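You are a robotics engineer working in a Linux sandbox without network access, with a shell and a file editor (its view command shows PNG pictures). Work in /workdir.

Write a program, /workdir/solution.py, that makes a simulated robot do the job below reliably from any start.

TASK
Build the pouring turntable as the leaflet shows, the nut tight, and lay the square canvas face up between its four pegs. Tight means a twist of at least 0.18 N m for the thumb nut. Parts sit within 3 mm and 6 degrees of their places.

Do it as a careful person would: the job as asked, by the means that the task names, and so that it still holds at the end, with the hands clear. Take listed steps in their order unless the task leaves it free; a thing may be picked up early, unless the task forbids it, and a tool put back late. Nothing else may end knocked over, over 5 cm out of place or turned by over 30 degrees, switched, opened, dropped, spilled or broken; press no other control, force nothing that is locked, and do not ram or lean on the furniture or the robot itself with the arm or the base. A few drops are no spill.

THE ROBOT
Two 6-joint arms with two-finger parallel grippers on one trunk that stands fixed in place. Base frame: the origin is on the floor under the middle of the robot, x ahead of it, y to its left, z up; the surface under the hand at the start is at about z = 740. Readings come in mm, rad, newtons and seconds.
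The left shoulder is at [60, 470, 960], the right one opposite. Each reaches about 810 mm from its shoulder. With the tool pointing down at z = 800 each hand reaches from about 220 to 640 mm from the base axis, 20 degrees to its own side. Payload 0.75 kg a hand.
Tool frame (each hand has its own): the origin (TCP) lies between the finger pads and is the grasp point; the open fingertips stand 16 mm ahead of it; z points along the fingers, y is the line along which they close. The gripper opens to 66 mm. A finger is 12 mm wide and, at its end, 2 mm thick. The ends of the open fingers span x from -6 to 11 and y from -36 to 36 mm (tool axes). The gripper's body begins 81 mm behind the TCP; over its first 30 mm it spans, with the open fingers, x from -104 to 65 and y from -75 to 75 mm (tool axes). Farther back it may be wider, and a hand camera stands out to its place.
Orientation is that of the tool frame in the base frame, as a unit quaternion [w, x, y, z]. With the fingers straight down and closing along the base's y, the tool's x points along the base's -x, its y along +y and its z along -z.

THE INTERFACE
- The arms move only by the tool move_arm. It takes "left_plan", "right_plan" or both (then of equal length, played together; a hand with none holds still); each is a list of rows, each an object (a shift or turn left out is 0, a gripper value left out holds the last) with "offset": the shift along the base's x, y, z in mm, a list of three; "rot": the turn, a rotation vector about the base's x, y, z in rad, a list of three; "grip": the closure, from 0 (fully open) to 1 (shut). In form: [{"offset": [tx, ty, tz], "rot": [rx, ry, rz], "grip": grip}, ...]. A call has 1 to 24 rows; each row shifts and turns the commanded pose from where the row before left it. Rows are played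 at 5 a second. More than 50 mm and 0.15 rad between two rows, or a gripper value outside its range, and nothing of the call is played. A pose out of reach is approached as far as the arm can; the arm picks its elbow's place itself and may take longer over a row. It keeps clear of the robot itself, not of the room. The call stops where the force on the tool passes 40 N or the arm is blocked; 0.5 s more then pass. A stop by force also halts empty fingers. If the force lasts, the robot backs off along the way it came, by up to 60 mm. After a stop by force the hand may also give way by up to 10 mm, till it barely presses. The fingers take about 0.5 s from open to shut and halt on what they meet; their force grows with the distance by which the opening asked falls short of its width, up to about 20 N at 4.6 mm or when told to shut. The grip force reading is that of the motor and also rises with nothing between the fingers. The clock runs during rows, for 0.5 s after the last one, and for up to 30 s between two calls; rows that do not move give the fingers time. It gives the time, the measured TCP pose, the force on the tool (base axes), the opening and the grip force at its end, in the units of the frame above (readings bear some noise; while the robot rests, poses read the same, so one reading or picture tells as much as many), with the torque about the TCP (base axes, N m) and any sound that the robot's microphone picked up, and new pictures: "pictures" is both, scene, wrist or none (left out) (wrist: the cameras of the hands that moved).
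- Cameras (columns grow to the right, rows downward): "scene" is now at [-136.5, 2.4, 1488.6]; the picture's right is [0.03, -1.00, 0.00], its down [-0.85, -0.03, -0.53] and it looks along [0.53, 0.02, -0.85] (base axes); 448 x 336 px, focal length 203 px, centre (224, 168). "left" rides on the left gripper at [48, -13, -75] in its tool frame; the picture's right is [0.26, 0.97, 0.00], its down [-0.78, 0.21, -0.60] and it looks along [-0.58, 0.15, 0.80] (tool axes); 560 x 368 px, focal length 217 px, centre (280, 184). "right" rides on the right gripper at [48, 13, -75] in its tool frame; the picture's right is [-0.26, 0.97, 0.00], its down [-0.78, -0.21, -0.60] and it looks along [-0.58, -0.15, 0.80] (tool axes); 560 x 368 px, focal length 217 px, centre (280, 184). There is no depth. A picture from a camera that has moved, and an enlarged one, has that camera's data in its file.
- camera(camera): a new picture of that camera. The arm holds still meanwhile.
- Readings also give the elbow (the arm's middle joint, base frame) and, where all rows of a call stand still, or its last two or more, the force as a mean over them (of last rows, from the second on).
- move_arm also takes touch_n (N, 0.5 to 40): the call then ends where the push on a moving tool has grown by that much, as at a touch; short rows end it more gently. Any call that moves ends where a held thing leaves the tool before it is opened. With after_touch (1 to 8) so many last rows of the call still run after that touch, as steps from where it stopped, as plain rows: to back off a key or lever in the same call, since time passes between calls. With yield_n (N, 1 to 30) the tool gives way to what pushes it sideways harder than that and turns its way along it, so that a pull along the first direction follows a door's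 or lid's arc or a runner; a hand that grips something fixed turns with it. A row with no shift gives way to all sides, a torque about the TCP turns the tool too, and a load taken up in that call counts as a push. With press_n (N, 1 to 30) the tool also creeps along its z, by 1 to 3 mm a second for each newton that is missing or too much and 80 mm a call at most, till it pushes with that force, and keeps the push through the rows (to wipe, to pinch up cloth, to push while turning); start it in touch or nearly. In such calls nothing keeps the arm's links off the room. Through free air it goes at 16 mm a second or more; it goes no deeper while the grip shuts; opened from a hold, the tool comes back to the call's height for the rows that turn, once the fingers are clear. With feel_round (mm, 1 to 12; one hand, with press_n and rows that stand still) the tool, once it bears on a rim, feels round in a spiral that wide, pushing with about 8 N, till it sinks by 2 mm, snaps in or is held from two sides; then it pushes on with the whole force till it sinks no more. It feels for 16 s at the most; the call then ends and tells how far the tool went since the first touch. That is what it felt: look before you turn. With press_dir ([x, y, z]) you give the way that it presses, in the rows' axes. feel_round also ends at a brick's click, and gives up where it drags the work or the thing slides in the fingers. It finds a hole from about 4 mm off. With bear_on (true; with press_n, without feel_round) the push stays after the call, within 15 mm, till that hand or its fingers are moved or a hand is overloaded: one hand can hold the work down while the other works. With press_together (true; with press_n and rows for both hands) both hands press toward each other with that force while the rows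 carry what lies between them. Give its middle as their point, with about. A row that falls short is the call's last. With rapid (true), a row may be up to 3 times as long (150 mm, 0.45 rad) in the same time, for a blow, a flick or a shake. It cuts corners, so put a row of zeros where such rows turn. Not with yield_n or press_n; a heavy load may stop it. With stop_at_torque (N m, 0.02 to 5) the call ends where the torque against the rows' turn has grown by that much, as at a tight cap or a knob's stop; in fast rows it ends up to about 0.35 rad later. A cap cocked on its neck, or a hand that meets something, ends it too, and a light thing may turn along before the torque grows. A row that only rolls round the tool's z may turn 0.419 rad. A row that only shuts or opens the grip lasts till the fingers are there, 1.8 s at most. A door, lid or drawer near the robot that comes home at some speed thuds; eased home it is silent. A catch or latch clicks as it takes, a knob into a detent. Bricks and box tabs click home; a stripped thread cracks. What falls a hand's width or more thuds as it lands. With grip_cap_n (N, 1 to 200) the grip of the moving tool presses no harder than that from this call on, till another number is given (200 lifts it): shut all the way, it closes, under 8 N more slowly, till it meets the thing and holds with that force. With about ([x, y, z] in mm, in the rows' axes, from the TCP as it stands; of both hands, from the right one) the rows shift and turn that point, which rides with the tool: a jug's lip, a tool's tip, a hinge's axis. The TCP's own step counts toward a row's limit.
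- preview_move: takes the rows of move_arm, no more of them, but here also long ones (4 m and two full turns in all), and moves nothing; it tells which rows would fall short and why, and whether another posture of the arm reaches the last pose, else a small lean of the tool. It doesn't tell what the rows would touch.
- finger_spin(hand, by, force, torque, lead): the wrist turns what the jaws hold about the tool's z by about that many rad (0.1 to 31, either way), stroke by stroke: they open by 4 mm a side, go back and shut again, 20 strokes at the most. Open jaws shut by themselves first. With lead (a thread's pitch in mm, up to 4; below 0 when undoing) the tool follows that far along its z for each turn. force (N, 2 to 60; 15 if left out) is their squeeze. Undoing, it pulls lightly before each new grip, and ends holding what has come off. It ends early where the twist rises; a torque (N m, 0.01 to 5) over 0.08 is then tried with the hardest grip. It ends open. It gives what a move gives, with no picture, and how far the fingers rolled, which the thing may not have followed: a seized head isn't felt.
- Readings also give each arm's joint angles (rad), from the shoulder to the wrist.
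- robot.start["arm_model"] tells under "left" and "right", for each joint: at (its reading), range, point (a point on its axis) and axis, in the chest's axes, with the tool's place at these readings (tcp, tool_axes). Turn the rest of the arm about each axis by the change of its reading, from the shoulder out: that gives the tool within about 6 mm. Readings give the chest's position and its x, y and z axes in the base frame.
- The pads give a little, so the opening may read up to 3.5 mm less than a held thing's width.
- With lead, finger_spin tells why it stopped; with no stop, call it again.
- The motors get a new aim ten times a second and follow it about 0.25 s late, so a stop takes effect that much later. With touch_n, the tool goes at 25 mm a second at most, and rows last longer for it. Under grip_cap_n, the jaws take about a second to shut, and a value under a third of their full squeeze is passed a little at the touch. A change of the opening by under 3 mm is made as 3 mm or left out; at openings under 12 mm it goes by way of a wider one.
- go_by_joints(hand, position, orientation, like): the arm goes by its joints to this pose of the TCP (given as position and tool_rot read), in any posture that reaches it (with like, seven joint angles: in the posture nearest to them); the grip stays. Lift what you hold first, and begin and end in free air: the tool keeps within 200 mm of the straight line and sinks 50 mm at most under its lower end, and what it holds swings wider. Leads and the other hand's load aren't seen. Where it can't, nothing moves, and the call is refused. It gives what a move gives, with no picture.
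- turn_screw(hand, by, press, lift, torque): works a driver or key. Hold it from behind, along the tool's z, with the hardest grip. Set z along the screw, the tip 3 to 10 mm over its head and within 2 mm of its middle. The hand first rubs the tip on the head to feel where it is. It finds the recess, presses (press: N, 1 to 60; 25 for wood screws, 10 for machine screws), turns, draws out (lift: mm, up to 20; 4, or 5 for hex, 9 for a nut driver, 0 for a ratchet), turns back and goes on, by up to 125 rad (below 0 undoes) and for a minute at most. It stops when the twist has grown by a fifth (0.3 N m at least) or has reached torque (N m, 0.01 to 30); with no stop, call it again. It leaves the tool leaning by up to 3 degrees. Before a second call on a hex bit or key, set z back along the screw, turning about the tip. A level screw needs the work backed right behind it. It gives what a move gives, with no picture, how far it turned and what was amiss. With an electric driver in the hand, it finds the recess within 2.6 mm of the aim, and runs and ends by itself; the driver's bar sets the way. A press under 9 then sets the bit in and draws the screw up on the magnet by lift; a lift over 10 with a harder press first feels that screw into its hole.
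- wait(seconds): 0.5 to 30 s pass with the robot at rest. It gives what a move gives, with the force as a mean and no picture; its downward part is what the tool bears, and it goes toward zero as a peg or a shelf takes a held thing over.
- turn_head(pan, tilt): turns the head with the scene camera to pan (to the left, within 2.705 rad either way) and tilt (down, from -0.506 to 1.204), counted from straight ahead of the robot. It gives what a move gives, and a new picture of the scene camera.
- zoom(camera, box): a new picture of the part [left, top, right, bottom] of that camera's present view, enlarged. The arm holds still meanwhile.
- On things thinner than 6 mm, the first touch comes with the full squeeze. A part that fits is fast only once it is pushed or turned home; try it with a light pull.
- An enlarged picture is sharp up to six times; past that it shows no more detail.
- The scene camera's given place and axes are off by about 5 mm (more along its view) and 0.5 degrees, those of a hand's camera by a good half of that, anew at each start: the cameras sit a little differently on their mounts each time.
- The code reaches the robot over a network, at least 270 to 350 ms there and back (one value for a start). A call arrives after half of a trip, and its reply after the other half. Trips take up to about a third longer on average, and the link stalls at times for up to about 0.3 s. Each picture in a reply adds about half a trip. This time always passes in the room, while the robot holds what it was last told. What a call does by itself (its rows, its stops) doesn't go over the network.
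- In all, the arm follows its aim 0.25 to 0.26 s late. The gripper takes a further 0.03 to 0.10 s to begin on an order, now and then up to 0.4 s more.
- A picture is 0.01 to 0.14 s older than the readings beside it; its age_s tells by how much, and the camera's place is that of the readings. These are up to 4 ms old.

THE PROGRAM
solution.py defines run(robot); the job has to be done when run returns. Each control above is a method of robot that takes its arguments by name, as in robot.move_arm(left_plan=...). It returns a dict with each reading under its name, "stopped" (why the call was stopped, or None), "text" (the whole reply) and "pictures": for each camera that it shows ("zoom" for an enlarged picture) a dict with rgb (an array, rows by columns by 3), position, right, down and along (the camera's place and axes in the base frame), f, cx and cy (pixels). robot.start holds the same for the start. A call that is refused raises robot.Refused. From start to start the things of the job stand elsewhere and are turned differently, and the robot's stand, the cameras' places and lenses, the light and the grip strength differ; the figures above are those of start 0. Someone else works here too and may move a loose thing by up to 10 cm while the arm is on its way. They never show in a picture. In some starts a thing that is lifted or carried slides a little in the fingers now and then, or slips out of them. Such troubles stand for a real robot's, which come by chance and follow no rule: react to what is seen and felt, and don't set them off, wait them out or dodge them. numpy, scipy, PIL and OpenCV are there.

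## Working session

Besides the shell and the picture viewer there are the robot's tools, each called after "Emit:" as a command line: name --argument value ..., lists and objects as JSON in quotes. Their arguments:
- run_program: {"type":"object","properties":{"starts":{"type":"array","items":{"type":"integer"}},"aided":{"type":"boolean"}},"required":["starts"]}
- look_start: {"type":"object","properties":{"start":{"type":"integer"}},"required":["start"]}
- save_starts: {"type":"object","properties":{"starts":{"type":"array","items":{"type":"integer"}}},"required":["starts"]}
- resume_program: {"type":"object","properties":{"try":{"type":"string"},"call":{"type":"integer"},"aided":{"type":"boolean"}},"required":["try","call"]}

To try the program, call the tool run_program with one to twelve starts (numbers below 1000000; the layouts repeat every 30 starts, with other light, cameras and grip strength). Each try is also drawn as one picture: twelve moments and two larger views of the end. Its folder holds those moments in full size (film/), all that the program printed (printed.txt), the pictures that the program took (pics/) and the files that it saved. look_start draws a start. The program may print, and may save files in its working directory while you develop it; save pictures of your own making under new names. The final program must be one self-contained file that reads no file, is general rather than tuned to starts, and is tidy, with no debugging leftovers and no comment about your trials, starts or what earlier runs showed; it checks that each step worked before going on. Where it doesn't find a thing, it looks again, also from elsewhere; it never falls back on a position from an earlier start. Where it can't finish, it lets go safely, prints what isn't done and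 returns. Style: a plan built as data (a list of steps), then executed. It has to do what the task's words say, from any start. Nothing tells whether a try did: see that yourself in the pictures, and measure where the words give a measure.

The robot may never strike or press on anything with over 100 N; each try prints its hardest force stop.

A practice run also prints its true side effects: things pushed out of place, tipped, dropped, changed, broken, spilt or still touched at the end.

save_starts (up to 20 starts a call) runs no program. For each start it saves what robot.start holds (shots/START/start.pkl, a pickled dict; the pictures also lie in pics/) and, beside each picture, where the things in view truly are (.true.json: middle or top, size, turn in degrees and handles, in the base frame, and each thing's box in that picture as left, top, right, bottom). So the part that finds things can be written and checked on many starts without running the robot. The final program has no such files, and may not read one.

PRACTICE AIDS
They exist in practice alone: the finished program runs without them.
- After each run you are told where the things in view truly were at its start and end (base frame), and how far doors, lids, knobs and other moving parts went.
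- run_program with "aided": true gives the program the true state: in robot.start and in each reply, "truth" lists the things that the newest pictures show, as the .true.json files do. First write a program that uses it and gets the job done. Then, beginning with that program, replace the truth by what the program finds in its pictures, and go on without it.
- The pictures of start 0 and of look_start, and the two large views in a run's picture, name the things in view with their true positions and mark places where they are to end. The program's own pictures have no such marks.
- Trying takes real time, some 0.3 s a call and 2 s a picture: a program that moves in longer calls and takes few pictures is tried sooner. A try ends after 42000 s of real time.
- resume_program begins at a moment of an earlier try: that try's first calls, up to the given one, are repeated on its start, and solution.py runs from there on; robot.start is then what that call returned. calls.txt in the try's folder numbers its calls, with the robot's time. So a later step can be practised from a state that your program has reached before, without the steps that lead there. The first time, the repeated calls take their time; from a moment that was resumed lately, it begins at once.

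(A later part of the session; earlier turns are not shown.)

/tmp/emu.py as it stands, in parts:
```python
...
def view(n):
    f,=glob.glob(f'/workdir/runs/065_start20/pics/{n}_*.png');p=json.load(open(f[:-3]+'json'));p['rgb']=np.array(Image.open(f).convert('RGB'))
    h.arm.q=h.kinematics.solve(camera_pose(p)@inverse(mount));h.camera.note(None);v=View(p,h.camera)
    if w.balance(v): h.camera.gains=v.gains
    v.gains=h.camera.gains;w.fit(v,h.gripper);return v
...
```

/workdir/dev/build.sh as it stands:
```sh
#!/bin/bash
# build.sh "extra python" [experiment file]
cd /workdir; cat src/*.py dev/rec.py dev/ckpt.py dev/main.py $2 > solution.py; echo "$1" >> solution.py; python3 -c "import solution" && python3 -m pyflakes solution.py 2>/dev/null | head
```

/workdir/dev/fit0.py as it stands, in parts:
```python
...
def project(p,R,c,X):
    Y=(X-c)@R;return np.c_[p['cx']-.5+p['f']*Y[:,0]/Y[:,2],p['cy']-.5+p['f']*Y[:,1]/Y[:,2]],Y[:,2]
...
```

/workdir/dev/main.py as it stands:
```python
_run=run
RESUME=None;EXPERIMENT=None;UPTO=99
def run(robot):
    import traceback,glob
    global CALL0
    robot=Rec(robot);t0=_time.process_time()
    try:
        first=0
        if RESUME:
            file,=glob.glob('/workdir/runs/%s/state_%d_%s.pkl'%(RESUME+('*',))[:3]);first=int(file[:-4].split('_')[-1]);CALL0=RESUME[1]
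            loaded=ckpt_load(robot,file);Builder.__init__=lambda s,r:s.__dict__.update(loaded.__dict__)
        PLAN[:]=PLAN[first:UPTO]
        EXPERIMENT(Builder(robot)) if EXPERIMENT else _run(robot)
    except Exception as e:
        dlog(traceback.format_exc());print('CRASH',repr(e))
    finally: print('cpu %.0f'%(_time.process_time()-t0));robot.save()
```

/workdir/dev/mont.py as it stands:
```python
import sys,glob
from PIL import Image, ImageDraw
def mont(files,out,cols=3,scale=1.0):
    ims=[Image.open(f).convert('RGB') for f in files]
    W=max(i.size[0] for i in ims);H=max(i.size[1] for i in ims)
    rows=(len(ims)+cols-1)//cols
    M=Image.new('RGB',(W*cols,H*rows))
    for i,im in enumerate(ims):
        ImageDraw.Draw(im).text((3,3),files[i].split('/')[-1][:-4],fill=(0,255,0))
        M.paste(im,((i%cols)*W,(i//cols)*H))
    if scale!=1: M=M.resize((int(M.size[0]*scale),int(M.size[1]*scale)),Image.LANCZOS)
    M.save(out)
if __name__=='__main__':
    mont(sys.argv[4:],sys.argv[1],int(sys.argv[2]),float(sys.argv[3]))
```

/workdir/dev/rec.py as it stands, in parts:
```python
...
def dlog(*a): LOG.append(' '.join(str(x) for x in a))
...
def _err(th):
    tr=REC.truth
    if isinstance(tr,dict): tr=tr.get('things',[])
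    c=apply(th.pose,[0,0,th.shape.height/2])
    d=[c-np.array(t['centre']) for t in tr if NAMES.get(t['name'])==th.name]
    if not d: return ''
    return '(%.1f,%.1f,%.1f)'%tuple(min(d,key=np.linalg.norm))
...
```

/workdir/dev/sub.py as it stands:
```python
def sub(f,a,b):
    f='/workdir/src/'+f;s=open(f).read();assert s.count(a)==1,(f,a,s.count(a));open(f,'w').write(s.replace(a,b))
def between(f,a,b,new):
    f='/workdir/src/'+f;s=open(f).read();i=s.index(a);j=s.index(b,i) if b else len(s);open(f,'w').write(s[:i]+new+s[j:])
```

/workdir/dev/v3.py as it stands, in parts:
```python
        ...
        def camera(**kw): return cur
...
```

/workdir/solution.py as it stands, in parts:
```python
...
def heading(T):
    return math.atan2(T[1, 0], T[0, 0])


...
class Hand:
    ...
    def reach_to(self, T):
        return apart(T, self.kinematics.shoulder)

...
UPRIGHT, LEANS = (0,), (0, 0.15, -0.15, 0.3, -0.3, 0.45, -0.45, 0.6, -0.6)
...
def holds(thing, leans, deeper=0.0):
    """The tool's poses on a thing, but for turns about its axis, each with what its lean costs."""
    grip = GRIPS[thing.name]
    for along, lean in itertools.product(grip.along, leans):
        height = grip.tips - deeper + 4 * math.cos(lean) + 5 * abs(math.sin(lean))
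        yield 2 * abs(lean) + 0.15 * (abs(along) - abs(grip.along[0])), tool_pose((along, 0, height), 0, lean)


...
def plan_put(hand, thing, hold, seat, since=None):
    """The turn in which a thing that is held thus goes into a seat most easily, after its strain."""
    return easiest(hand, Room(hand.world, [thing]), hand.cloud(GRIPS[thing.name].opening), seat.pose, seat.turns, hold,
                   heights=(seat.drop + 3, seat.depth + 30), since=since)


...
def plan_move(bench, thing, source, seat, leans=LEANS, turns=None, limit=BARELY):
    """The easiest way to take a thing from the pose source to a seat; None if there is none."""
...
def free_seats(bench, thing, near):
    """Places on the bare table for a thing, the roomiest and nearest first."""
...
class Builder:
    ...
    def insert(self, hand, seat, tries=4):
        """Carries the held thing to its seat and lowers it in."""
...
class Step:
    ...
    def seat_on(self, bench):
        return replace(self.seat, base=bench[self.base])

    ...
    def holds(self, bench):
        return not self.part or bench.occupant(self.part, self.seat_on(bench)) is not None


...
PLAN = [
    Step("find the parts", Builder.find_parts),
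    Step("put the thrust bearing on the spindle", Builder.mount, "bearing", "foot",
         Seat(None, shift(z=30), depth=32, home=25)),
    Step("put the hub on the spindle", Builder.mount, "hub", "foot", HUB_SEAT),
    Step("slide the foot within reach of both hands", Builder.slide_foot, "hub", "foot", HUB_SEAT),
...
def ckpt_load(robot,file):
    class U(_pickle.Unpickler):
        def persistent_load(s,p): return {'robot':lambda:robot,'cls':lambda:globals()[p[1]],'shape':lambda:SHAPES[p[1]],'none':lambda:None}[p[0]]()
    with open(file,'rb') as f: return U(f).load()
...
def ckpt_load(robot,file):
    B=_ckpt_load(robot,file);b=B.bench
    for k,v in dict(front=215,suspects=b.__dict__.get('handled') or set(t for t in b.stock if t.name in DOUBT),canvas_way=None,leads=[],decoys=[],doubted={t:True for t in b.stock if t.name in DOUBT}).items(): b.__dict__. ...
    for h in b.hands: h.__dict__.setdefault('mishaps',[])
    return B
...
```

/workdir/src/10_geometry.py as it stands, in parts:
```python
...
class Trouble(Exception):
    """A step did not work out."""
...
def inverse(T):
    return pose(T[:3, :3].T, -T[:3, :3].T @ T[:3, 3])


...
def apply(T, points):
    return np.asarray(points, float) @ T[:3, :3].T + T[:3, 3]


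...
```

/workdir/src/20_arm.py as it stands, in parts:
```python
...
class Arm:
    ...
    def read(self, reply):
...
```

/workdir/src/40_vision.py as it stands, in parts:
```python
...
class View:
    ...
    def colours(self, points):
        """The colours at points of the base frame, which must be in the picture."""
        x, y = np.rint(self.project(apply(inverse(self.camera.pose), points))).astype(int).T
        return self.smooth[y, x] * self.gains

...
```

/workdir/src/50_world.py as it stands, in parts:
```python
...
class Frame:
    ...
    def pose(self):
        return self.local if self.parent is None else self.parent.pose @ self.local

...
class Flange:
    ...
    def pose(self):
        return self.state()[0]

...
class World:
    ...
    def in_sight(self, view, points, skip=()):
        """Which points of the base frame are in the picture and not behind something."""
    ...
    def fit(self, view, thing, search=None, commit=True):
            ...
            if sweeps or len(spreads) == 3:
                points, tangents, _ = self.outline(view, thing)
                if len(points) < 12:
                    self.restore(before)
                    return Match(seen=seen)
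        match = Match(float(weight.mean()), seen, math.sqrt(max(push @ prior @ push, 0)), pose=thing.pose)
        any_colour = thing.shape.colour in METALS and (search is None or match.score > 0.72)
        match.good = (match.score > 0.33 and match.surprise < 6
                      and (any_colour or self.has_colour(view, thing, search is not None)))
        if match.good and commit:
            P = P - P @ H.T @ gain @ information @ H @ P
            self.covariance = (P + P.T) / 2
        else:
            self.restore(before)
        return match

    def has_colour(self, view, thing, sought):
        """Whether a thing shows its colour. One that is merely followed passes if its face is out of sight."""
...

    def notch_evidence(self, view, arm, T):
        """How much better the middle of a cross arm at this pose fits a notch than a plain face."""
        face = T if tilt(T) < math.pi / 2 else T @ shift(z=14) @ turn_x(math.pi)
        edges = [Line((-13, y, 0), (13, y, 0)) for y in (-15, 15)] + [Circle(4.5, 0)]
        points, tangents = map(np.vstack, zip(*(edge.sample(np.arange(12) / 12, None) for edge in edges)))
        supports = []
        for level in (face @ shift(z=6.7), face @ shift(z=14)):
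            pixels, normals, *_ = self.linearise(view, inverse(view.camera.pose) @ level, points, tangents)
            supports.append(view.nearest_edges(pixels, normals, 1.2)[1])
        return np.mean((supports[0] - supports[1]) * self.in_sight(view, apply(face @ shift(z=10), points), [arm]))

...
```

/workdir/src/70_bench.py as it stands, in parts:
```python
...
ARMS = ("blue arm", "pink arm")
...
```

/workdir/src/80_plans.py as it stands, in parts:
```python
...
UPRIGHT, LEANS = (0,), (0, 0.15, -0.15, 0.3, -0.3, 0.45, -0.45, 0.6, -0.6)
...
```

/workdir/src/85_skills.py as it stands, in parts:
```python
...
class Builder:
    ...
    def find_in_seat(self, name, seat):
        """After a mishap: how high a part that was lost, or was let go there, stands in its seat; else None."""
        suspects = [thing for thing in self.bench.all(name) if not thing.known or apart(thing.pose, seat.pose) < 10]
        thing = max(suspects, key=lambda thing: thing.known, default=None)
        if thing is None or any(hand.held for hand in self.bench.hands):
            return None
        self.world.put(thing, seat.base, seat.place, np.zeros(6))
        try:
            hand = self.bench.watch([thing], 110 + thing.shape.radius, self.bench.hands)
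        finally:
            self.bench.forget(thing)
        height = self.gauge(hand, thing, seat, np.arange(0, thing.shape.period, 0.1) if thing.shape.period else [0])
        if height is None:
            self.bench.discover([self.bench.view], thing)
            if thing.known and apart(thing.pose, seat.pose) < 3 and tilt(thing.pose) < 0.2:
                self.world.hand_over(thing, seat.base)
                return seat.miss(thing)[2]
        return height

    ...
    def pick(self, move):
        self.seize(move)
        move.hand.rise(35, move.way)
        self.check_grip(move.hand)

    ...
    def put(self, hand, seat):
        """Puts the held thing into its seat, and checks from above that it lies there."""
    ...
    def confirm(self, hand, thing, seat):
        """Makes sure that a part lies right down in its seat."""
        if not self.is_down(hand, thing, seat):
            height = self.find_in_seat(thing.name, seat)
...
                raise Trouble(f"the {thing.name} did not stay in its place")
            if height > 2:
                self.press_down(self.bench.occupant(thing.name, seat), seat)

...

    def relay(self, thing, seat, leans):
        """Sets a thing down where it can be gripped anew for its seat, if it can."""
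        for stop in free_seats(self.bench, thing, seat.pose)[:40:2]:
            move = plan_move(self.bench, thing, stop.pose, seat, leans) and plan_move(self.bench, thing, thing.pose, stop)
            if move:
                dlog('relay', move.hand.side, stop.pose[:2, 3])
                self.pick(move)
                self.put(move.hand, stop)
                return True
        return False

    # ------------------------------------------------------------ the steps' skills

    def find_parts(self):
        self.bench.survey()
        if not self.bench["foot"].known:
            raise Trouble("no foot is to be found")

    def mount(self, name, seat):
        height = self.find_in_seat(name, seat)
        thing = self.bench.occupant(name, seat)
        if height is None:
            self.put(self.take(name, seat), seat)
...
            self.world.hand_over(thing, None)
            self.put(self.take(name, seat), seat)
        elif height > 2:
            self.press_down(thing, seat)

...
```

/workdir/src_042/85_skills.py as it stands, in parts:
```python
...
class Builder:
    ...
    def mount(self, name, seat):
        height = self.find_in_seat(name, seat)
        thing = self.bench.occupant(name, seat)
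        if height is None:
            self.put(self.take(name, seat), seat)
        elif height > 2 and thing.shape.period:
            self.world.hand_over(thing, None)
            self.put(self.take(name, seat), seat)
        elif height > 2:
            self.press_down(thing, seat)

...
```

```bash
cd /workdir && python3 - <<'EOF'
exec(open('/workdir/dev/sub.py').read())
sub('85_skills.py','''            if height is None:
                raise Trouble(f"the {thing.name} did not stay in its place")
''','''            if height is None or height > seat.depth - 2:
                raise Trouble(f"the {thing.name} did not stay in its place")
''')
sub('85_skills.py','''        elif height > 2 and thing.shape.period:
''','''        elif height > (2 if thing.shape.period else seat.depth - 2):
''')
EOF
sed -n '/^== put the pink/,/^== put the washer/p' runs/070_start111/log.txt | head -40 | cut -c1-220; ls runs/070_start111/pics | head -3
```

```text
== put the pink arm across it pink arm
move pink arm right 1.39 lean 0.15
#202 pic40 right: foot 0.61/1.3(-4.3,6.6,0.2), *pink arm 0.63/2.9(-4.9,-55.7,0.1)
#207 pic41 right: *pink arm 0.70/2.3(-5.1,-75.5,-0.3)
   left [0.33 0.47 0.52]
#219 pic42 right: peg block! 0.02/0.2, peg! 0.00/0.0, *foot 0.58/0.6(-4.4,6.5,0.2), *blue arm 0.84/0.5(-4.6,5.3,-0.2), *pink arm 0.61/0.8(-40.4,78.9,-2.4)
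#222 pic43 right: peg block! 0.11/0.7, peg! 0.00/0.0, *foot! 0.19/1.0(-4.5,6.5,0.2), *blue arm 0.82/4.0(-4.8,5.3,-0.1), *pink arm 0.66/0.4(-39.5,79.4,-1.3)
   lower 2 | 13.5 e1.1 F2 | 11.3 e0.8 F2 | 5.6 e1.6 F0 | 4.4 e0.7 F6 | 4.1 e1.1 F9
   felt [ 2.39 -1.49  3.26]
   lower 2 | 3.2 e2.6 F4
#239 pic44 right: hub! 0.23/2.1, *foot! 0.00/0.0(-4.3,6.3,0.2), *blue arm 0.81/5.2(-3.6,7.9,-1.1), *pink arm 0.69/1.1(-36.8,81.7,11.4)
   miss [-0.05 -0.47  8.62]
#241 pic45 right: peg block! 0.15/0.6, *foot 0.52/0.8(-4.3,6.4,0.2), *blue arm 0.83/5.5(-3.9,6.2,-0.2), *pink arm 0.64/0.7(-37.0,80.2,12.2)
#244 pic46 right: peg block! 0.12/0.9, *foot 0.58/1.3(-4.2,6.3,0.2), *blue arm 0.82/2.9(-4.2,6.1,-0.1), *pink arm 0.66/0.6(-35.8,81.3,-0.4)
   lower 1 | 11.8 e1.1 F2 | 7.0 e0.7 F3 | 5.8 e0.7 F8
   felt [1.86 0.12 3.91]
   lower 1 | 4.2 e2.0 F4
#258 pic47 right: *foot 0.38/0.6(-4.3,6.2,0.2), *blue arm 0.83/2.6(-4.1,6.9,-0.1), *pink arm 0.64/1.1(-33.2,81.9,12.0)
#262 pic48 right: peg block! 0.01/0.0, *foot! 0.00/0.0(-4.4,6.2,0.2), *blue arm 0.77/1.9(-4.3,6.8,-0.1), *pink arm 0.64/0.3(-32.8,83.3,-0.2)
   lower 1 | 16.1 e1.3 F2 | 10.8 e0.7 F2 | 9.7 e1.2 F2 | 7.3 e1.7 F6
#271 STOPPED stopped in row 1 (right hand): it sank and bears again, or is held from two sides; the commanded pose is now the measured one
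   felt [0.53 0.91 3.62]
   lower 1 | 3.6 e1.5 F3
#274 pic49 right: hub! 0.31/1.5, *foot! 0.00/0.0(-4.3,6.1,0.2), *blue arm 0.69/5.0(-5.0,6.6,-0.1), *pink arm 0.67/1.1(-32.6,82.4,10.6)
   miss [-0.26  1.27  8.73]
#276 pic50 right: peg block! 0.16/1.2, *foot! 0.00/0.0(-4.3,6.2,0.2), *blue arm 0.81/2.5(-4.9,5.8,-0.1), *pink arm 0.62/0.3(-33.0,81.4,11.3)
#281 pic51 right: peg block! 0.39/0.3, *foot! 0.00/0.0(-4.3,6.2,0.2), *blue arm 0.75/1.3(-5.0,5.8,-0.1), *pink arm 0.55/0.8(-31.2,82.3,11.2)
   lower 1 | 11.4 e0.6 F-0 | 11.4 e1.1 F0 | 10.6 e1.2 F3 | 10.3 e1.7 F5 | 9.3 e2.3 F9
   felt [-2.92  0.73 10.88]
   lower 1 | 10.1 e3.7 F5 | 9.9 e3.5 F2 | 9.6 e3.8 F8
!! TROUBLE the pink arm does not go into its place
== recover
#306 pic55 scene: foot 0.71/1.1(-4.0,5.7,0.2)
#306 pic55 scene: foot 0.70/1.1(-3.7,6.0,0.2)
#306 pic55 scene: pink arm! 0.15/1.4
== put the pink arm across it pink arm
#308 pic56 right: *foot! 0.00/0.0(-3.8,6.3,0.2), *blue arm 0.79/1.4(-3.9,6.6,-0.1), *pink arm 0.55/2.6(23.2,-65.0,29.7)
   askew [  2.26  -1.18 -49.33   0.33   0.13  -0.02]
!! TROUBLE the pink arm cannot be put down as it is held
== recover
000_left.json
000_left.png
000_right.json
```

```bash
cd /workdir && python3 dev/mont.py /tmp/m.png 2 1 runs/070_start111/ov040.jpg runs/070_start111/ov041.jpg runs/070_start111/ov042.jpg runs/070_start111/ov043.jpg; cat dev/off.py | head -60; cat dev/fake.py | head -60
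```

```text
"""off.py run... : the present code on the first scene pictures of earlier runs"""
exec(open('/workdir/dev/replay.py').read())
import importlib,time
sys.path.insert(0,'/workdir');import solution as S
S.OVERLAY=False
for run in sys.argv[1:]:
    S.LOG.clear();r=S.Rec(Replay(run,4));B=S.Builder(r);B.bench.park=lambda h:None;t=time.time()
    R=r._r;R.i=next(i for i,(n,_,_) in enumerate(R.log) if n=='turn_head')-1;R.upto=R.i+4
    try: B.find_parts()
    except (Stop,AssertionError): pass
    print(run,'%.0fs'%(time.time()-t),'missing',[t.name for t in B.bench.missing()])
    for a,b in zip(S.LOG,S.LOG[1:]):
        if 'discover hub' in b or 'discover nut' in b or 'discover washer [' in b or 'discover peg [' in b and '744.]' not in b or 'discover peg None' in b: print('  ',a.strip() if 'merit' in a else '',b[10:170])
import sys,json,pickle,glob,time
for f in sorted(glob.glob('src/*.py')): exec(open(f).read())
np.set_printoptions(linewidth=200,suppress=True,precision=2)
LOG=['']
def dlog(*a): pass
NAMES={'spindle foot':'foot','square blank canvas':'canvas','blue cross arm':'blue arm','pink cross arm':'pink arm','peg block':'peg block','washer board':'washer board','turntable hub':'hub','thrust bearing':'bearing','canvas peg':'peg','steel washer':'washer','thumb nut':'nut','leaflet':'leaflet'}
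def truth(s):
    seen={}
    for c in ['scene','left','right']:
        for t in json.load(open(f'shots/{s}/pics/000_{c}.true.json'))['things']: seen[(t['name'],tuple(t['centre']))]=t
    return list(seen.values())
def fake(s):
    class Rb: start=pickle.load(open(f'shots/{s}/start.pkl','rb'))
    B=Builder(Rb);b=B.bench
    for t in truth(s):
        n=NAMES.get(t['name'])
        if not n: continue
        th=next(x for x in b.all(n) if not x.known);c=t['centre'];yaw=math.radians(t['yaw'])
        if n=='leaflet': T=shift(c[0],c[1],TABLE)@turn_z(yaw+math.pi/2)@shift(-71.5)
        else: T=shift(c[0],c[1],round(c[2]-th.shape.height/2+.3))@turn_z(yaw)
        b.world.put(th,None,T,np.zeros(6))
    for n in ('canvas','washer'):
        if b[n].known and (n=='canvas' or b['washer board'].known): b.add_support(b[n])
    return B,b
def assemble(b,upto):
    w=b.world;z=np.zeros(6)
    w.put(b['bearing'],b['foot'],shift(z=30),z);w.put(b['hub'],b['foot'],shift(z=41),z)
def fill(b):
    w=b.world;z=np.zeros(6)
    if not b['pink arm'].known: w.put(b['pink arm'],None,shift(200,b['blue arm'].pose[1,3]-30,TABLE)@turn_z(1.55),z)
def shove(b):
    p=plan_shove(b)
    if p: b['foot'].local=pose(t=p[2])@b['foot'].local
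```

View /tmp/m.png

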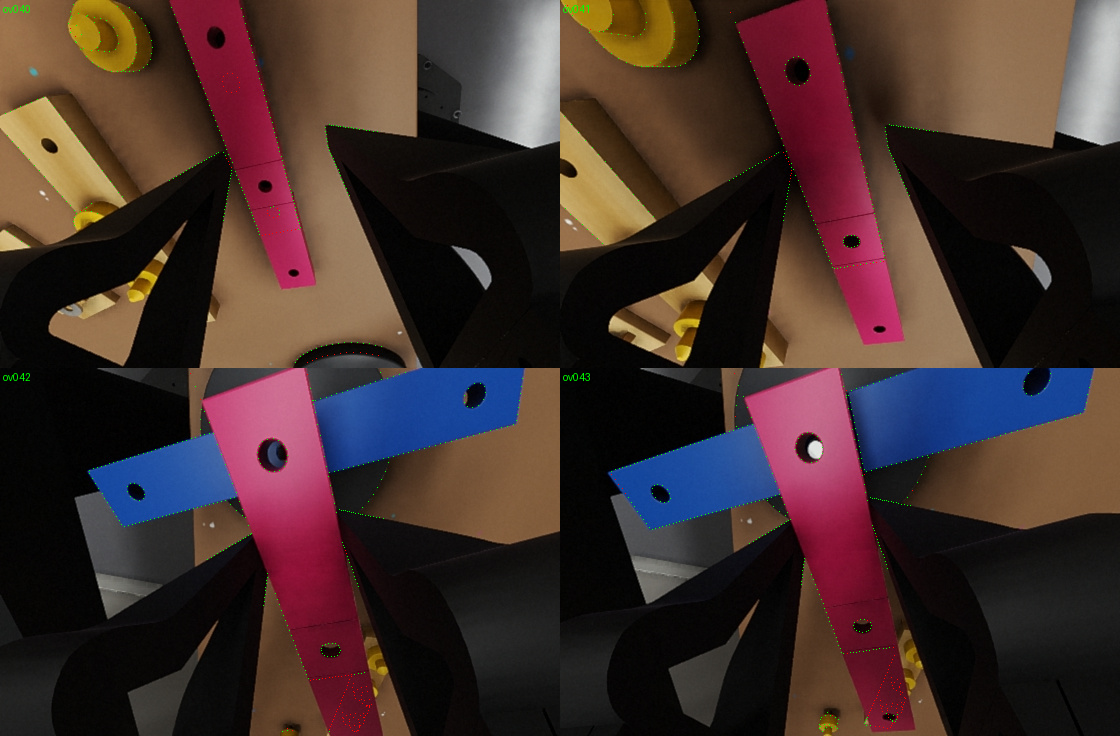

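```bash
cd /workdir && python3 - <<'EOF'
exec(open('/workdir/dev/sub.py').read())
sub('50_world.py','''                      and (any_colour or self.has_colour(view, thing, search is not None)))
''','''                      and (any_colour or self.has_colour(view, thing, search is not None))
                      and not (thing.name in ARMS and thing.root is thing and self.has_slid(view, thing)))
''')
sub('50_world.py','''    def notch_evidence(self''','''    def has_slid(self, view, arm):
        """Whether the fit of a cross arm has slid along it, so that the colour stays the same across one of its ends."""
        eye = apply(inverse(arm.pose), view.camera.pose[:3, 3])
        near_face = 14 * (eye[2] > 7)
        for end in (-100, 100):
            level = near_face if eye[0] / end < 1.1 else 14 - near_face
            inside, beyond = (apply(arm.pose, np.array([(x, y, z) for y in (-9, 0, 9)]))
                              for x, z in ((0.94 * end, near_face), (1.1 * end, level)))
            a, b = (view.project(apply(inverse(view.camera.pose), points)) for points in (inside, beyond))
            plain = self.in_sight(view, inside, [arm]) & self.in_sight(view, beyond, [arm])
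            plain &= np.linalg.norm(a - b, axis=1) > 5
            if plain.sum() >= 2:
                change = np.log((view.colours(inside[plain]) + 2) / (view.colours(beyond[plain]) + 2))
                if np.linalg.norm(change, axis=1).max() < 0.3:
                    dlog('   slid', arm.name, end, np.linalg.norm(change, axis=1), _err(arm))
                    return True
        return False

    def notch_evidence(self''')
EOF
dev/build.sh "RESUME=('070_start111',200);UPTO=6"
```

```text
(no output)
```

Emit:
resume_program --try "070_start111" --call 200 --aided true

```text
start 111: the program ran to its end; ended at 409 s after 46 calls; force stops 0; side effects: none; picture: runs/085_start111/film.png
truly, at the start (base frame, mm): spindle foot middle [524.0, 15.0, 771.0], turned 161.0 degrees; thrust bearing middle [340.0, 268.0, 745.0], turned 180.0 degrees; turntable hub middle [322.0, 142.0, 765.0], turned 73.0 degrees; blue cross arm middle [399.0, -148.0, 747.0], turned 92.0 degrees; pink cross arm middle [332.0, -302.0, 747.0], turned -91.0 degrees; canvas peg middle [459.0, -137.0, 763.0], turned -89.0 degrees; canvas peg middle [461.0, -192.0, 763.0], turned -89.0 degrees; canvas peg middle [462.0, -247.0, 763.0], turned -89.0 degrees; canvas peg middle [390.0, -336.0, 759.0], turned -73.0 degrees; square blank canvas middle [555.0, 255.0, 788.0], turned -101.0 degrees; thumb nut middle [594.0, -214.0, 753.0], turned -148.0 degrees; peg block middle [461.0, -219.0, 748.0], turned -89.0 degrees; canvas stand block middle [555.0, 255.0, 760.0], turned -101.0 degrees; washer board middle [578.0, -194.0, 748.0], turned -73.0 degrees
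truly, at the end (base frame, mm): spindle foot middle [332.0, 49.0, 771.0], turned 160.0 degrees; thrust bearing middle [333.0, 50.0, 775.0], turned 5.0 degrees; turntable hub middle [333.0, 49.0, 806.0], turned -19.0 degrees; blue cross arm middle [333.0, 50.0, 816.0], turned -155.0 degrees; pink cross arm middle [333.0, 50.0, 816.0], turned 115.0 degrees; canvas peg middle [459.0, -137.0, 763.0], turned -89.0 degrees; canvas peg middle [461.0, -192.0, 763.0], turned -89.0 degrees; canvas peg middle [462.0, -247.0, 763.0], turned -89.0 degrees; canvas peg middle [390.0, -336.0, 759.0], turned -73.0 degrees; square blank canvas middle [555.0, 255.0, 788.0], turned -101.0 degrees; peg block middle [461.0, -219.0, 748.0], turned -89.0 degrees; canvas stand block middle [555.0, 255.0, 760.0], turned -101.0 degrees; washer board middle [578.0, -194.0, 748.0], turned -73.0 degrees; leaflet middle [780.0, 125.0, 873.0], turned -95.0 degrees
Trying to put the pink arm across it: the pink arm is not where it should be.
The turntable is built and the canvas lies on it.
cpu 5
```

```bash
cd /workdir; cut -c1-200 runs/085_start111/log.txt | head -70
```

```text
== put the pink arm across it pink arm
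move pink arm right 1.39 lean 0.15
   slid pink arm 100 [0.16 0.09 0.03] (-5.0,-55.5,0.1)
#2 pic1 right: foot 0.60/1.4(-4.3,6.6,0.2), *pink arm! 0.11/0.7(-19.7,-55.0,0.0)
   slid pink arm 100 [0.13 0.16 0.04] (-5.3,-75.3,-0.1)
#3 pic2 right: *pink arm! 0.08/0.7(-23.7,-70.0,0.0)
   slid pink arm 100 [0.16 0.25 0.22] (-9.9,-112.5,-0.0)
   slid pink arm 100 [0.18 0.18 0.18] (-5.8,-98.1,0.1)
  merit 0.79 tilt 0
  discover pink arm [ 344. -235.  740.] (-7.5,-8.9,-0.1) (0, 0):0.79
!! TROUBLE the pink arm is not where it should be
== recover
#11 pic6 scene: foot 0.72/1.0(-4.0,6.9,0.2)
#11 pic6 scene: foot 0.73/1.2(-3.6,7.3,0.2), pink arm 0.83/3.7
#11 pic6 scene: pink arm 0.83/3.5
== put the pink arm across it pink arm
move pink arm right 1.44 lean 0.15
#13 pic7 right: foot 0.53/0.9(-3.5,7.5,0.2), *pink arm 0.82/3.1(-3.0,7.0,0.0)
#19 pic8 right: foot 0.52/0.3(-3.6,7.4,0.2), *pink arm 0.80/1.0(-3.2,6.6,0.0)
   left [ 0.64  0.45 -0.37]
#27 pic9 right: *foot 0.63/0.7(-3.6,7.4,0.2), *blue arm 0.86/1.7(-4.2,5.6,-0.1), *pink arm 0.76/1.1(-3.7,6.0,-0.2)
#29 pic10 right: *foot 0.67/0.9(-3.5,7.3,0.2), *blue arm 0.84/2.0(-4.3,5.5,-0.1), *pink arm 0.81/0.6(-3.4,5.8,-0.1)
   lower 2 | 13.2 e1.1 F1 | 9.5 e0.7 F2 | 6.3 e0.6 F2 | 2.2 e0.3 F2 | -0.0 e0.3 F2
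#40 pic11 right: *foot! 0.00/0.0(-3.5,7.2,0.2), *blue arm 0.85/2.5(-4.2,5.7,-0.1), *pink arm 0.81/0.8(-4.2,5.8,-0.3)
   miss [-0.01  0.09 -0.19]
#45 pic12 right: *foot 0.68/1.2(-3.5,7.0,0.2), *blue arm 0.86/1.9(-4.1,6.5,-0.1)
#46 pic13 right: foot 0.67/0.8(-3.5,6.9,0.2), *pink arm 0.81/0.7(-4.2,6.4,-1.3)
   gauge pink arm [0.81 0.75 0.75 0.66 0.65 0.53] [ 0.1  -0.04 -1.03] (-4.2,6.5,-1.2)
```

```bash
cd /workdir && dev/build.sh "" && cat > dev/n4.py <<'EOF'
import sys,pickle,time,glob
sys.path.insert(0,'/workdir');import solution as S
from solution import *
class R: start=None
B=S.ckpt_load(R,sys.argv[1]);b=B.bench
for t in b.stock: print(t.name,t.known,t.pose[:3,3].round(),round(heading(t.pose),2),t.parent.name if t.parent else None)
print('front',b.front)
nut=b['nut'];seat=S.PLAN[7].seat_on(b)
for h in b.hands:
    (_,hold),=holds(nut,UPRIGHT)
    print(h.side,'put',plan_put(h,nut,hold,seat)[0],'mishaps',len(h.mishaps),h.reach_to(seat.pose))
print('direct',plan_move(b,nut,nut.pose,seat,UPRIGHT,limit=30))
t=time.time();st=free_seats(b,nut,seat.pose);print(len(st),time.time()-t)
for n,stop in enumerate(st[:int(sys.argv[2])]):
    t=time.time();a=plan_move(b,nut,stop.pose,seat,UPRIGHT);t1=time.time()-t;c=plan_move(b,nut,nut.pose,stop)
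    print(n,stop.pose[:2,3],a and (a.hand.side,round(a.cost,1)),c and (c.hand.side,round(c.cost,1)),'%.2f %.2f'%(t1,time.time()-t-t1))
EOF
python3 dev/n4.py runs/070_start111/state_544_7.pkl 110
```

```text
canvas True [551. 262. 780.] 1.38 None
foot True [331.  71. 740.] -0.0 None
leaflet True [681. 140. 740.] -0.08 None
blue arm True [331.  71. 809.] 2.81 hub
pink arm True [331.  71. 809.] -1.9 blue arm
peg block True [ 459. -212.  740.] 1.6 None
washer board True [ 575. -186.  740.] 1.87 None
hub True [331.  71. 781.] 0.0 foot
bearing True [331.  71. 770.] -0.0 foot
peg True [ 457. -130.  744.] 0.0 None
peg True [ 458. -185.  744.] -0.0 None
peg True [ 460. -240.  744.] 0.0 None
peg True [ 388. -329.  740.] 0.0 None
nut True [ 592. -207.  748.] 0.0 None
washer True [331.  71. 823.] 0.0 hub
front 248
left put 0.006354931723725233 mishaps 3 481.9369907897546
right put inf mishaps 3 605.7416571822788
direct None
150 0.1673598289489746
0 [473.   0.] None ('right', np.float64(3.0)) 0.01 0.51
1 [353. -90.] None ('right', np.float64(2.2)) 0.07 0.71
2 [293. -90.] None ('right', np.float64(2.2)) 0.06 0.65
3 [323. 240.] ('left', np.float64(1.0)) None 0.17 0.40
4 [353. 240.] ('left', np.float64(0.8)) None 0.16 0.41
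5 [503.  60.] None None 0.01 0.41
6 [473. 120.] ('left', np.float64(1.5)) None 0.17 0.40
7 [503.  90.] ('left', np.float64(2.3)) None 0.16 0.40
8 [293. 240.] ('left', np.float64(1.2)) None 0.15 0.40
9 [473. -30.] None ('right', np.float64(2.8)) 0.01 0.55
10 [383. 240.] ('left', np.float64(0.8)) None 0.16 0.39
11 [503.  30.] None ('right', np.float64(3.8)) 0.01 0.42
12 [503. 120.] ('left', np.float64(1.9)) None 0.16 0.39
13 [323. -90.] None ('right', np.float64(2.2)) 0.07 0.66
14 [503.   0.] None ('right', np.float64(3.2)) 0.01 0.48
15 [ 323. -120.] None ('right', np.float64(2.1)) 0.07 0.64
16 [ 353. -120.] None ('right', np.float64(2.2)) 0.07 0.68
17 [ 293. -120.] None ('right', np.float64(2.2)) 0.06 0.63
18 [413. 240.] ('left', np.float64(0.8)) None 0.16 0.40
19 [383. -90.] None ('right', np.float64(2.2)) 0.08 0.74
20 [323. 270.] ('left', np.float64(1.2)) None 0.15 0.39
21 [413. 210.] ('left', np.float64(0.8)) None 0.15 0.38
22 [503. -30.] None ('right', np.float64(2.9)) 0.01 0.50
23 [293. 210.] ('left', np.float64(1.0)) None 0.16 0.39
24 [353. 270.] ('left', np.float64(1.0)) None 0.15 0.39
25 [473.  90.] ('left', np.float64(1.8)) None 0.16 0.43
26 [383. 210.] ('left', np.float64(0.9)) None 0.14 0.42
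27 [473.  30.] None None 0.01 0.49
28 [533.  60.] None None 0.01 0.59
29 [293. 270.] ('left', np.float64(1.4)) None 0.16 0.42
30 [533.  90.] None None 0.01 0.42
31 [473. 150.] ('left', np.float64(1.2)) None 0.18 0.48
32 [383. 270.] ('left', np.float64(0.8)) None 0.18 0.42
33 [533.  30.] None ('right', np.float64(3.9)) 0.01 0.43
34 [413. -60.] None ('right', np.float64(2.2)) 0.10 0.77
35 [533. 120.] ('left', np.float64(2.4)) None 0.16 0.45
36 [383. -60.] None ('right', np.float64(2.2)) 0.10 0.74
37 [533.   0.] None ('right', np.float64(3.6)) 0.01 0.45
38 [413. 270.] ('left', np.float64(0.8)) None 0.16 0.41
39 [443. -30.] None ('right', np.float64(2.5)) 0.07 0.66
40 [ 323. -150.] None ('right', np.float64(2.1)) 0.07 0.67
41 [ 353. -150.] None ('right', np.float64(2.1)) 0.07 0.69
42 [ 383. -120.] None ('right', np.float64(2.2)) 0.08 0.78
43 [ 293. -150.] None ('right', np.float64(2.1)) 0.06 0.65
44 [323. 210.] ('left', np.float64(0.9)) None 0.15 0.42
45 [443. 150.] ('left', np.float64(0.9)) None 0.19 0.43
46 [533. -30.] None ('right', np.float64(3.2)) 0.01 0.49
47 [443. -60.] None ('right', np.float64(2.3)) 0.08 0.68
48 [323. 300.] ('left', np.float64(1.3)) None 0.15 0.40
49 [353. 300.] ('left', np.float64(1.1)) None 0.15 0.39
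50 [293. 300.] ('left', np.float64(1.5)) None 0.15 0.39
51 [383. 300.] ('left', np.float64(0.9)) None 0.15 0.39
52 [533. -60.] None ('right', np.float64(3.0)) 0.01 0.51
53 [353. 210.] ('left', np.float64(0.8)) None 0.14 0.39
54 [413. 300.] ('left', np.float64(0.8)) None 0.16 0.39
55 [353. -60.] None ('right', np.float64(2.2)) 0.06 0.64
56 [473.  60.] ('left', np.float64(2.2)) None 0.13 0.40
57 [293. -60.] ('left', np.float64(2.1)) ('right', np.float64(2.2)) 0.16 0.58
58 [ 383. -150.] None ('right', np.float64(2.2)) 0.08 0.77
59 [ 323. -180.] None ('right', np.float64(2.1)) 0.06 0.67
60 [ 353. -180.] None ('right', np.float64(2.1)) 0.06 0.71
61 [473. -60.] None ('right', np.float64(2.5)) 0.08 0.67
62 [413. -30.] None ('right', np.float64(2.3)) 0.06 0.68
63 [ 293. -180.] None ('right', np.float64(2.1)) 0.09 0.63
64 [323. 330.] ('left', np.float64(1.5)) None 0.15 0.40
65 [503. 150.] ('left', np.float64(1.6)) None 0.14 0.40
66 [353. 330.] ('left', np.float64(1.2)) None 0.15 0.40
67 [293. 330.] ('left', np.float64(1.7)) None 0.15 0.39
68 [413. 180.] ('left', np.float64(0.9)) None 0.14 0.40
69 [323. -60.] None ('right', np.float64(2.2)) 0.07 0.61
70 [383. 330.] ('left', np.float64(1.0)) None 0.15 0.39
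71 [443.   0.] None ('right', np.float64(2.8)) 0.01 0.54
72 [413. 330.] ('left', np.float64(0.8)) None 0.16 0.40
73 [ 383. -180.] None ('right', np.float64(2.1)) 0.08 0.77
74 [503. -60.] None ('right', np.float64(2.8)) 0.01 0.57
75 [ 323. -210.] None ('right', np.float64(2.1)) 0.06 0.63
76 [ 353. -210.] None ('right', np.float64(2.1)) 0.06 0.68
77 [ 293. -210.] None ('right', np.float64(2.1)) 0.06 0.64
78 [323. 360.] ('left', np.float64(1.6)) None 0.16 0.39
79 [353. 360.] ('left', np.float64(1.3)) None 0.15 0.44
80 [293. 360.] ('left', np.float64(1.8)) None 0.16 0.41
81 [383. 360.] ('left', np.float64(1.1)) None 0.15 0.40
82 [ 383. -210.] None ('right', np.float64(2.1)) 0.09 0.76
83 [413. 360.] ('left', np.float64(0.9)) None 0.15 0.40
84 [533. -90.] None ('right', np.float64(2.8)) 0.01 0.54
85 [ 323. -240.] None ('right', np.float64(2.1)) 0.05 0.56
86 [ 353. -240.] None ('right', np.float64(2.1)) 0.06 0.57
87 [ 293. -240.] None ('right', np.float64(2.1)) 0.05 0.54
88 [533. 150.] ('left', np.float64(2.0)) None 0.13 0.41
89 [323. 390.] ('left', np.float64(1.6)) None 0.15 0.40
90 [353. 390.] ('left', np.float64(1.4)) None 0.15 0.41
91 [293. 390.] ('left', np.float64(1.9)) None 0.15 0.41
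92 [383. 390.] ('left', np.float64(1.2)) None 0.16 0.41
93 [ 383. -240.] None ('right', np.float64(2.1)) 0.09 0.79
94 [413. 390.] ('left', np.float64(0.9)) None 0.16 0.40
95 [ 323. -270.] None ('right', np.float64(2.1)) 0.07 0.69
96 [ 293. -270.] None ('right', np.float64(2.1)) 0.06 0.64
97 [323. 420.] ('left', np.float64(1.7)) None 0.15 0.40
98 [353. 420.] ('left', np.float64(1.5)) None 0.15 0.44
99 [293. 420.] ('left', np.float64(1.9)) None 0.16 0.41
100 [383. 420.] ('left', np.float64(1.2)) None 0.15 0.40
101 [443. 360.] ('left', np.float64(0.8)) None 0.15 0.40
102 [443. 330.] ('left', np.float64(0.8)) None 0.14 0.40
103 [443. 390.] ('left', np.float64(0.8)) None 0.16 0.41
104 [443. 300.] ('left', np.float64(0.8)) None 0.14 0.41
105 [443. 270.] ('left', np.float64(1.0)) None 0.12 0.41
106 [413. 420.] ('left', np.float64(1.0)) None 0.15 0.41
107 [ 353. -270.] None ('right', np.float64(2.1)) 0.07 0.71
108 [443. 420.] ('left', np.float64(0.8)) None 0.16 0.41
109 [ 293. -300.] None ('right', np.float64(2.1)) 0.06 0.64
```

```bash
cd /workdir && python3 - <<'EOF'
exec(open('/workdir/dev/sub.py').read())
between('85_skills.py','    def relay(self','    # ------------------------------------------------------------ the steps','''    def relay(self, thing, seat, leans, twice=True):
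        """Sets a thing down where it can be gripped anew for its seat, or else for such a place; if it can."""
        useful = []
        for stop in free_seats(self.bench, thing, seat.pose)[:55]:
            if plan_move(self.bench, thing, stop.pose, seat, leans):
                useful.append(stop)
                if move := plan_move(self.bench, thing, thing.pose, stop):
                    dlog('relay', move.hand.side, stop.pose[:2, 3], twice)
                    self.pick(move)
                    self.put(move.hand, stop)
                    return True
        return twice and bool(useful) and self.relay(thing, useful[0], LEANS, twice=False)

''')
EOF
dev/build.sh "RESUME=('070_start111',544);UPTO=9"
```

```text
(no output)
```

Emit:
resume_program --try "070_start111" --call 544 --aided true

```text
start 111: the program ran to its end; ended at 1435 s after 233 calls; force stops 4, the hardest at 45 N; side effects: none; picture: runs/086_start111/film.png
truly, at the start (base frame, mm): spindle foot middle [524.0, 15.0, 771.0], turned 161.0 degrees; thrust bearing middle [340.0, 268.0, 745.0], turned 180.0 degrees; turntable hub middle [322.0, 142.0, 765.0], turned 73.0 degrees; blue cross arm middle [399.0, -148.0, 747.0], turned 92.0 degrees; pink cross arm middle [332.0, -302.0, 747.0], turned -91.0 degrees; canvas peg middle [459.0, -137.0, 763.0], turned -89.0 degrees; canvas peg middle [461.0, -192.0, 763.0], turned -89.0 degrees; canvas peg middle [462.0, -247.0, 763.0], turned -89.0 degrees; canvas peg middle [390.0, -336.0, 759.0], turned -73.0 degrees; square blank canvas middle [555.0, 255.0, 788.0], turned -101.0 degrees; thumb nut middle [594.0, -214.0, 753.0], turned -148.0 degrees; peg block middle [461.0, -219.0, 748.0], turned -89.0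 degrees; canvas stand block middle [555.0, 255.0, 760.0], turned -101.0 degrees; washer board middle [578.0, -194.0, 748.0], turned -73.0 degrees
truly, at the end (base frame, mm): spindle foot middle [332.0, 49.0, 771.0], turned 160.0 degrees; thrust bearing middle [332.0, 50.0, 775.0], turned 5.0 degrees; turntable hub middle [333.0, 49.0, 806.0], turned -20.0 degrees; blue cross arm middle [332.0, 49.0, 816.0], turned -154.0 degrees; pink cross arm middle [331.0, -238.0, 747.0], turned -96.0 degrees; steel washer middle [569.0, -165.0, 757.0], turned -73.0 degrees; canvas peg middle [435.0, -120.0, 771.0], turned -20.0 degrees; canvas peg middle [453.0, -190.0, 763.0], turned -78.0 degrees; canvas peg middle [466.0, -243.0, 763.0], turned -76.0 degrees; canvas peg middle [390.0, -336.0, 759.0], turned -73.0 degrees; square blank canvas middle [555.0, 255.0, 788.0], turned -101.0 degrees; thumb nut middle [333.0, 49.0, 837.0], turned -129.0 degrees; peg block middle [460.0, -216.0, 748.0], turned -76.0 degrees; canvas stand block middle [555.0, 255.0, 760.0], turned -101.0 degrees; washer board middle [578.0, -194.0, 748.0], turned -73.0 degrees
Trying to set the thumb nut on the stud: the nut cannot be brought to its place.
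Trying to set the thumb nut on the stud: the hub is not where it should be.
Trying to screw the thumb nut tight: the pink arm is not where it should be.
Trying to screw the thumb nut tight: the pink arm is not where it should be.
Trying to screw the thumb nut tight: the pink arm is not where it should be.
Trying to screw the thumb nut tight: the pink arm is not where it should be.
Trying to screw the thumb nut tight: the pink arm is not where it should be.
Trying to screw the thumb nut tight: the pink arm is not where it should be.
Not done: screw the thumb nut tight
cpu 140
```

```bash
cd /workdir; grep -v "^#\|stroke\|   nut " runs/086_start111/log.txt | cut -c1-200 | head -50
```

```text
== set the thumb nut on the stud nut
  merit 0.85 tilt 0
  discover nut [ 591. -207.  748.] (-2.6,7.3,0.6) (8, 0):0.85
!! TROUBLE the nut cannot be brought to its place
== recover
  turntable 0.4 False
  merit 0.78 tilt 0
  discover peg block [ 458. -210.  740.] (-2.5,6.1,0.0)
  merit 0.61 tilt 48
  discover peg [ 432. -127.  758.] (-2.5,7.0,0.1) (4, 0):0.53 (0, 0):0.48 (16, 0):0.68 (16, 1):0.61 (16, 2):0.46 (16, 3):0.53
== set the thumb nut on the stud nut
  merit 0.75 tilt 0
  discover nut [ 592. -207.  748.] (-2.2,7.2,0.5) (8, 0):0.75 (8, 1):0.47
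relay right [503.  30.] False
   left [-0.3  -0.38 -0.2 ]
   lower 3
   miss [0.57 0.05 0.84]
relay left [473. 120.] True
   left [-0.4   0.29 -0.6 ]
   lower 4 | 1.0 e0.2 F2
   miss [0.26 0.02 0.95]
move nut left 1.47 lean 0.0
   left [0.38 0.05 0.51]
!! TROUBLE the hub is not where it should be
== recover
   lower 3 | 18.4 e1.7 F3 | 16.3 e1.0 F2 | 14.3 e0.3 F3 | 11.9 e0.2 F3 | 9.4 e0.5 F2 | 5.6 e2.5 F2 | 3.9 e0.8 F4 | 1.4 e0.6 F2 | -0.2 e1.6 F2
  turntable 0.4 False
  merit 0.72 tilt 0
  discover nut [327. 243. 740.] (-4.6,7.0,0.5) (0, 0):0.72
== set the thumb nut on the stud nut
  merit 0.8 tilt 0
  discover nut [326. 241. 740.] (-6.4,5.0,0.6) (0, 0):0.80 (0, 1):0.60
move nut left 1.03 lean 0.0
   left [-0.12 -0.15 -0.  ]
   lower 1 | 5.1 e1.5 F1 | 3.7 e0.2 F2 | 1.6 e0.8 F3 | 0.8 e0.2 F5 | 0.6 e0.3 F8
   miss [ 0.38 -0.26  0.78]
   gauge nut [0.57 0.57 0.57] [ 0.19 -0.19  5.54] (-3.0,6.6,-0.9)
== screw the thumb nut tight nut
tighten left 0.29
!! TROUBLE the pink arm is not where it should be
== recover
  turntable 0.4 False
== screw the thumb nut tight nut
tighten left 2.29
!! TROUBLE the pink arm is not where it should be
== recover
  turntable 0.4 False
== screw the thumb nut tight nut
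tighten left 4.29
!! TROUBLE the pink arm is not where it should be
```

```bash
cd /workdir && grep -c STOPPED runs/086_start111/log.txt; grep STOPPED runs/086_start111/log.txt | cut -c1-200; grep -n -v "move_arm$\|camera$\|zoom$\|turn_head$" runs/086_start111/calls.txt | head; grep STOPPED runs/070_start111/log.txt | cut -c1-160
```

```text
0
#271 STOPPED stopped in row 1 (right hand): it sank and bears again, or is held from two sides; the commanded pose is now the measured one
#371 STOPPED stopped in row 1 (right hand): it sank and bears again, or is held from two sides; the commanded pose is now the measured one
#392 STOPPED stopped in row 1 (right hand): it sank and bears again, or is held from two sides; the commanded pose is now the measured one
#494 STOPPED stopped in row 1 (right hand): it sank and bears again, or is held from two sides; the commanded pose is now the measured one
```

```bash
cd /workdir && dev/build.sh "" && cp -r src src_087; df -h /workdir | tail -1; cat dev/sum.sh
```

```text
/dev/vda        252G  3.7G   78G   5% /
#!/bin/bash
# sum.sh run : steps with troubles
for d in /workdir/runs/$1_start*; do echo "## $(basename $d): strokes $(grep -c '   stroke' $d/log.txt), press downs $(grep -c '^press down' $d/log.txt), felt $(grep -c '   felt' $d/log.txt)"
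awk '/^== / && !/recover/{s=substr($0,4,40)} /^#[0-9]+/{c=$1} /TROUBLE|Error/{print "  " c " [" s "] " $0} /STOPPED/ && !/sank|twist|torque/{print "  " substr($0,1,110)} /^(relay|drag|shove)/{print "  " c " " $0}' $d/log.txt | cut -c1-190 | uniq | head -${2:-14}; done
```

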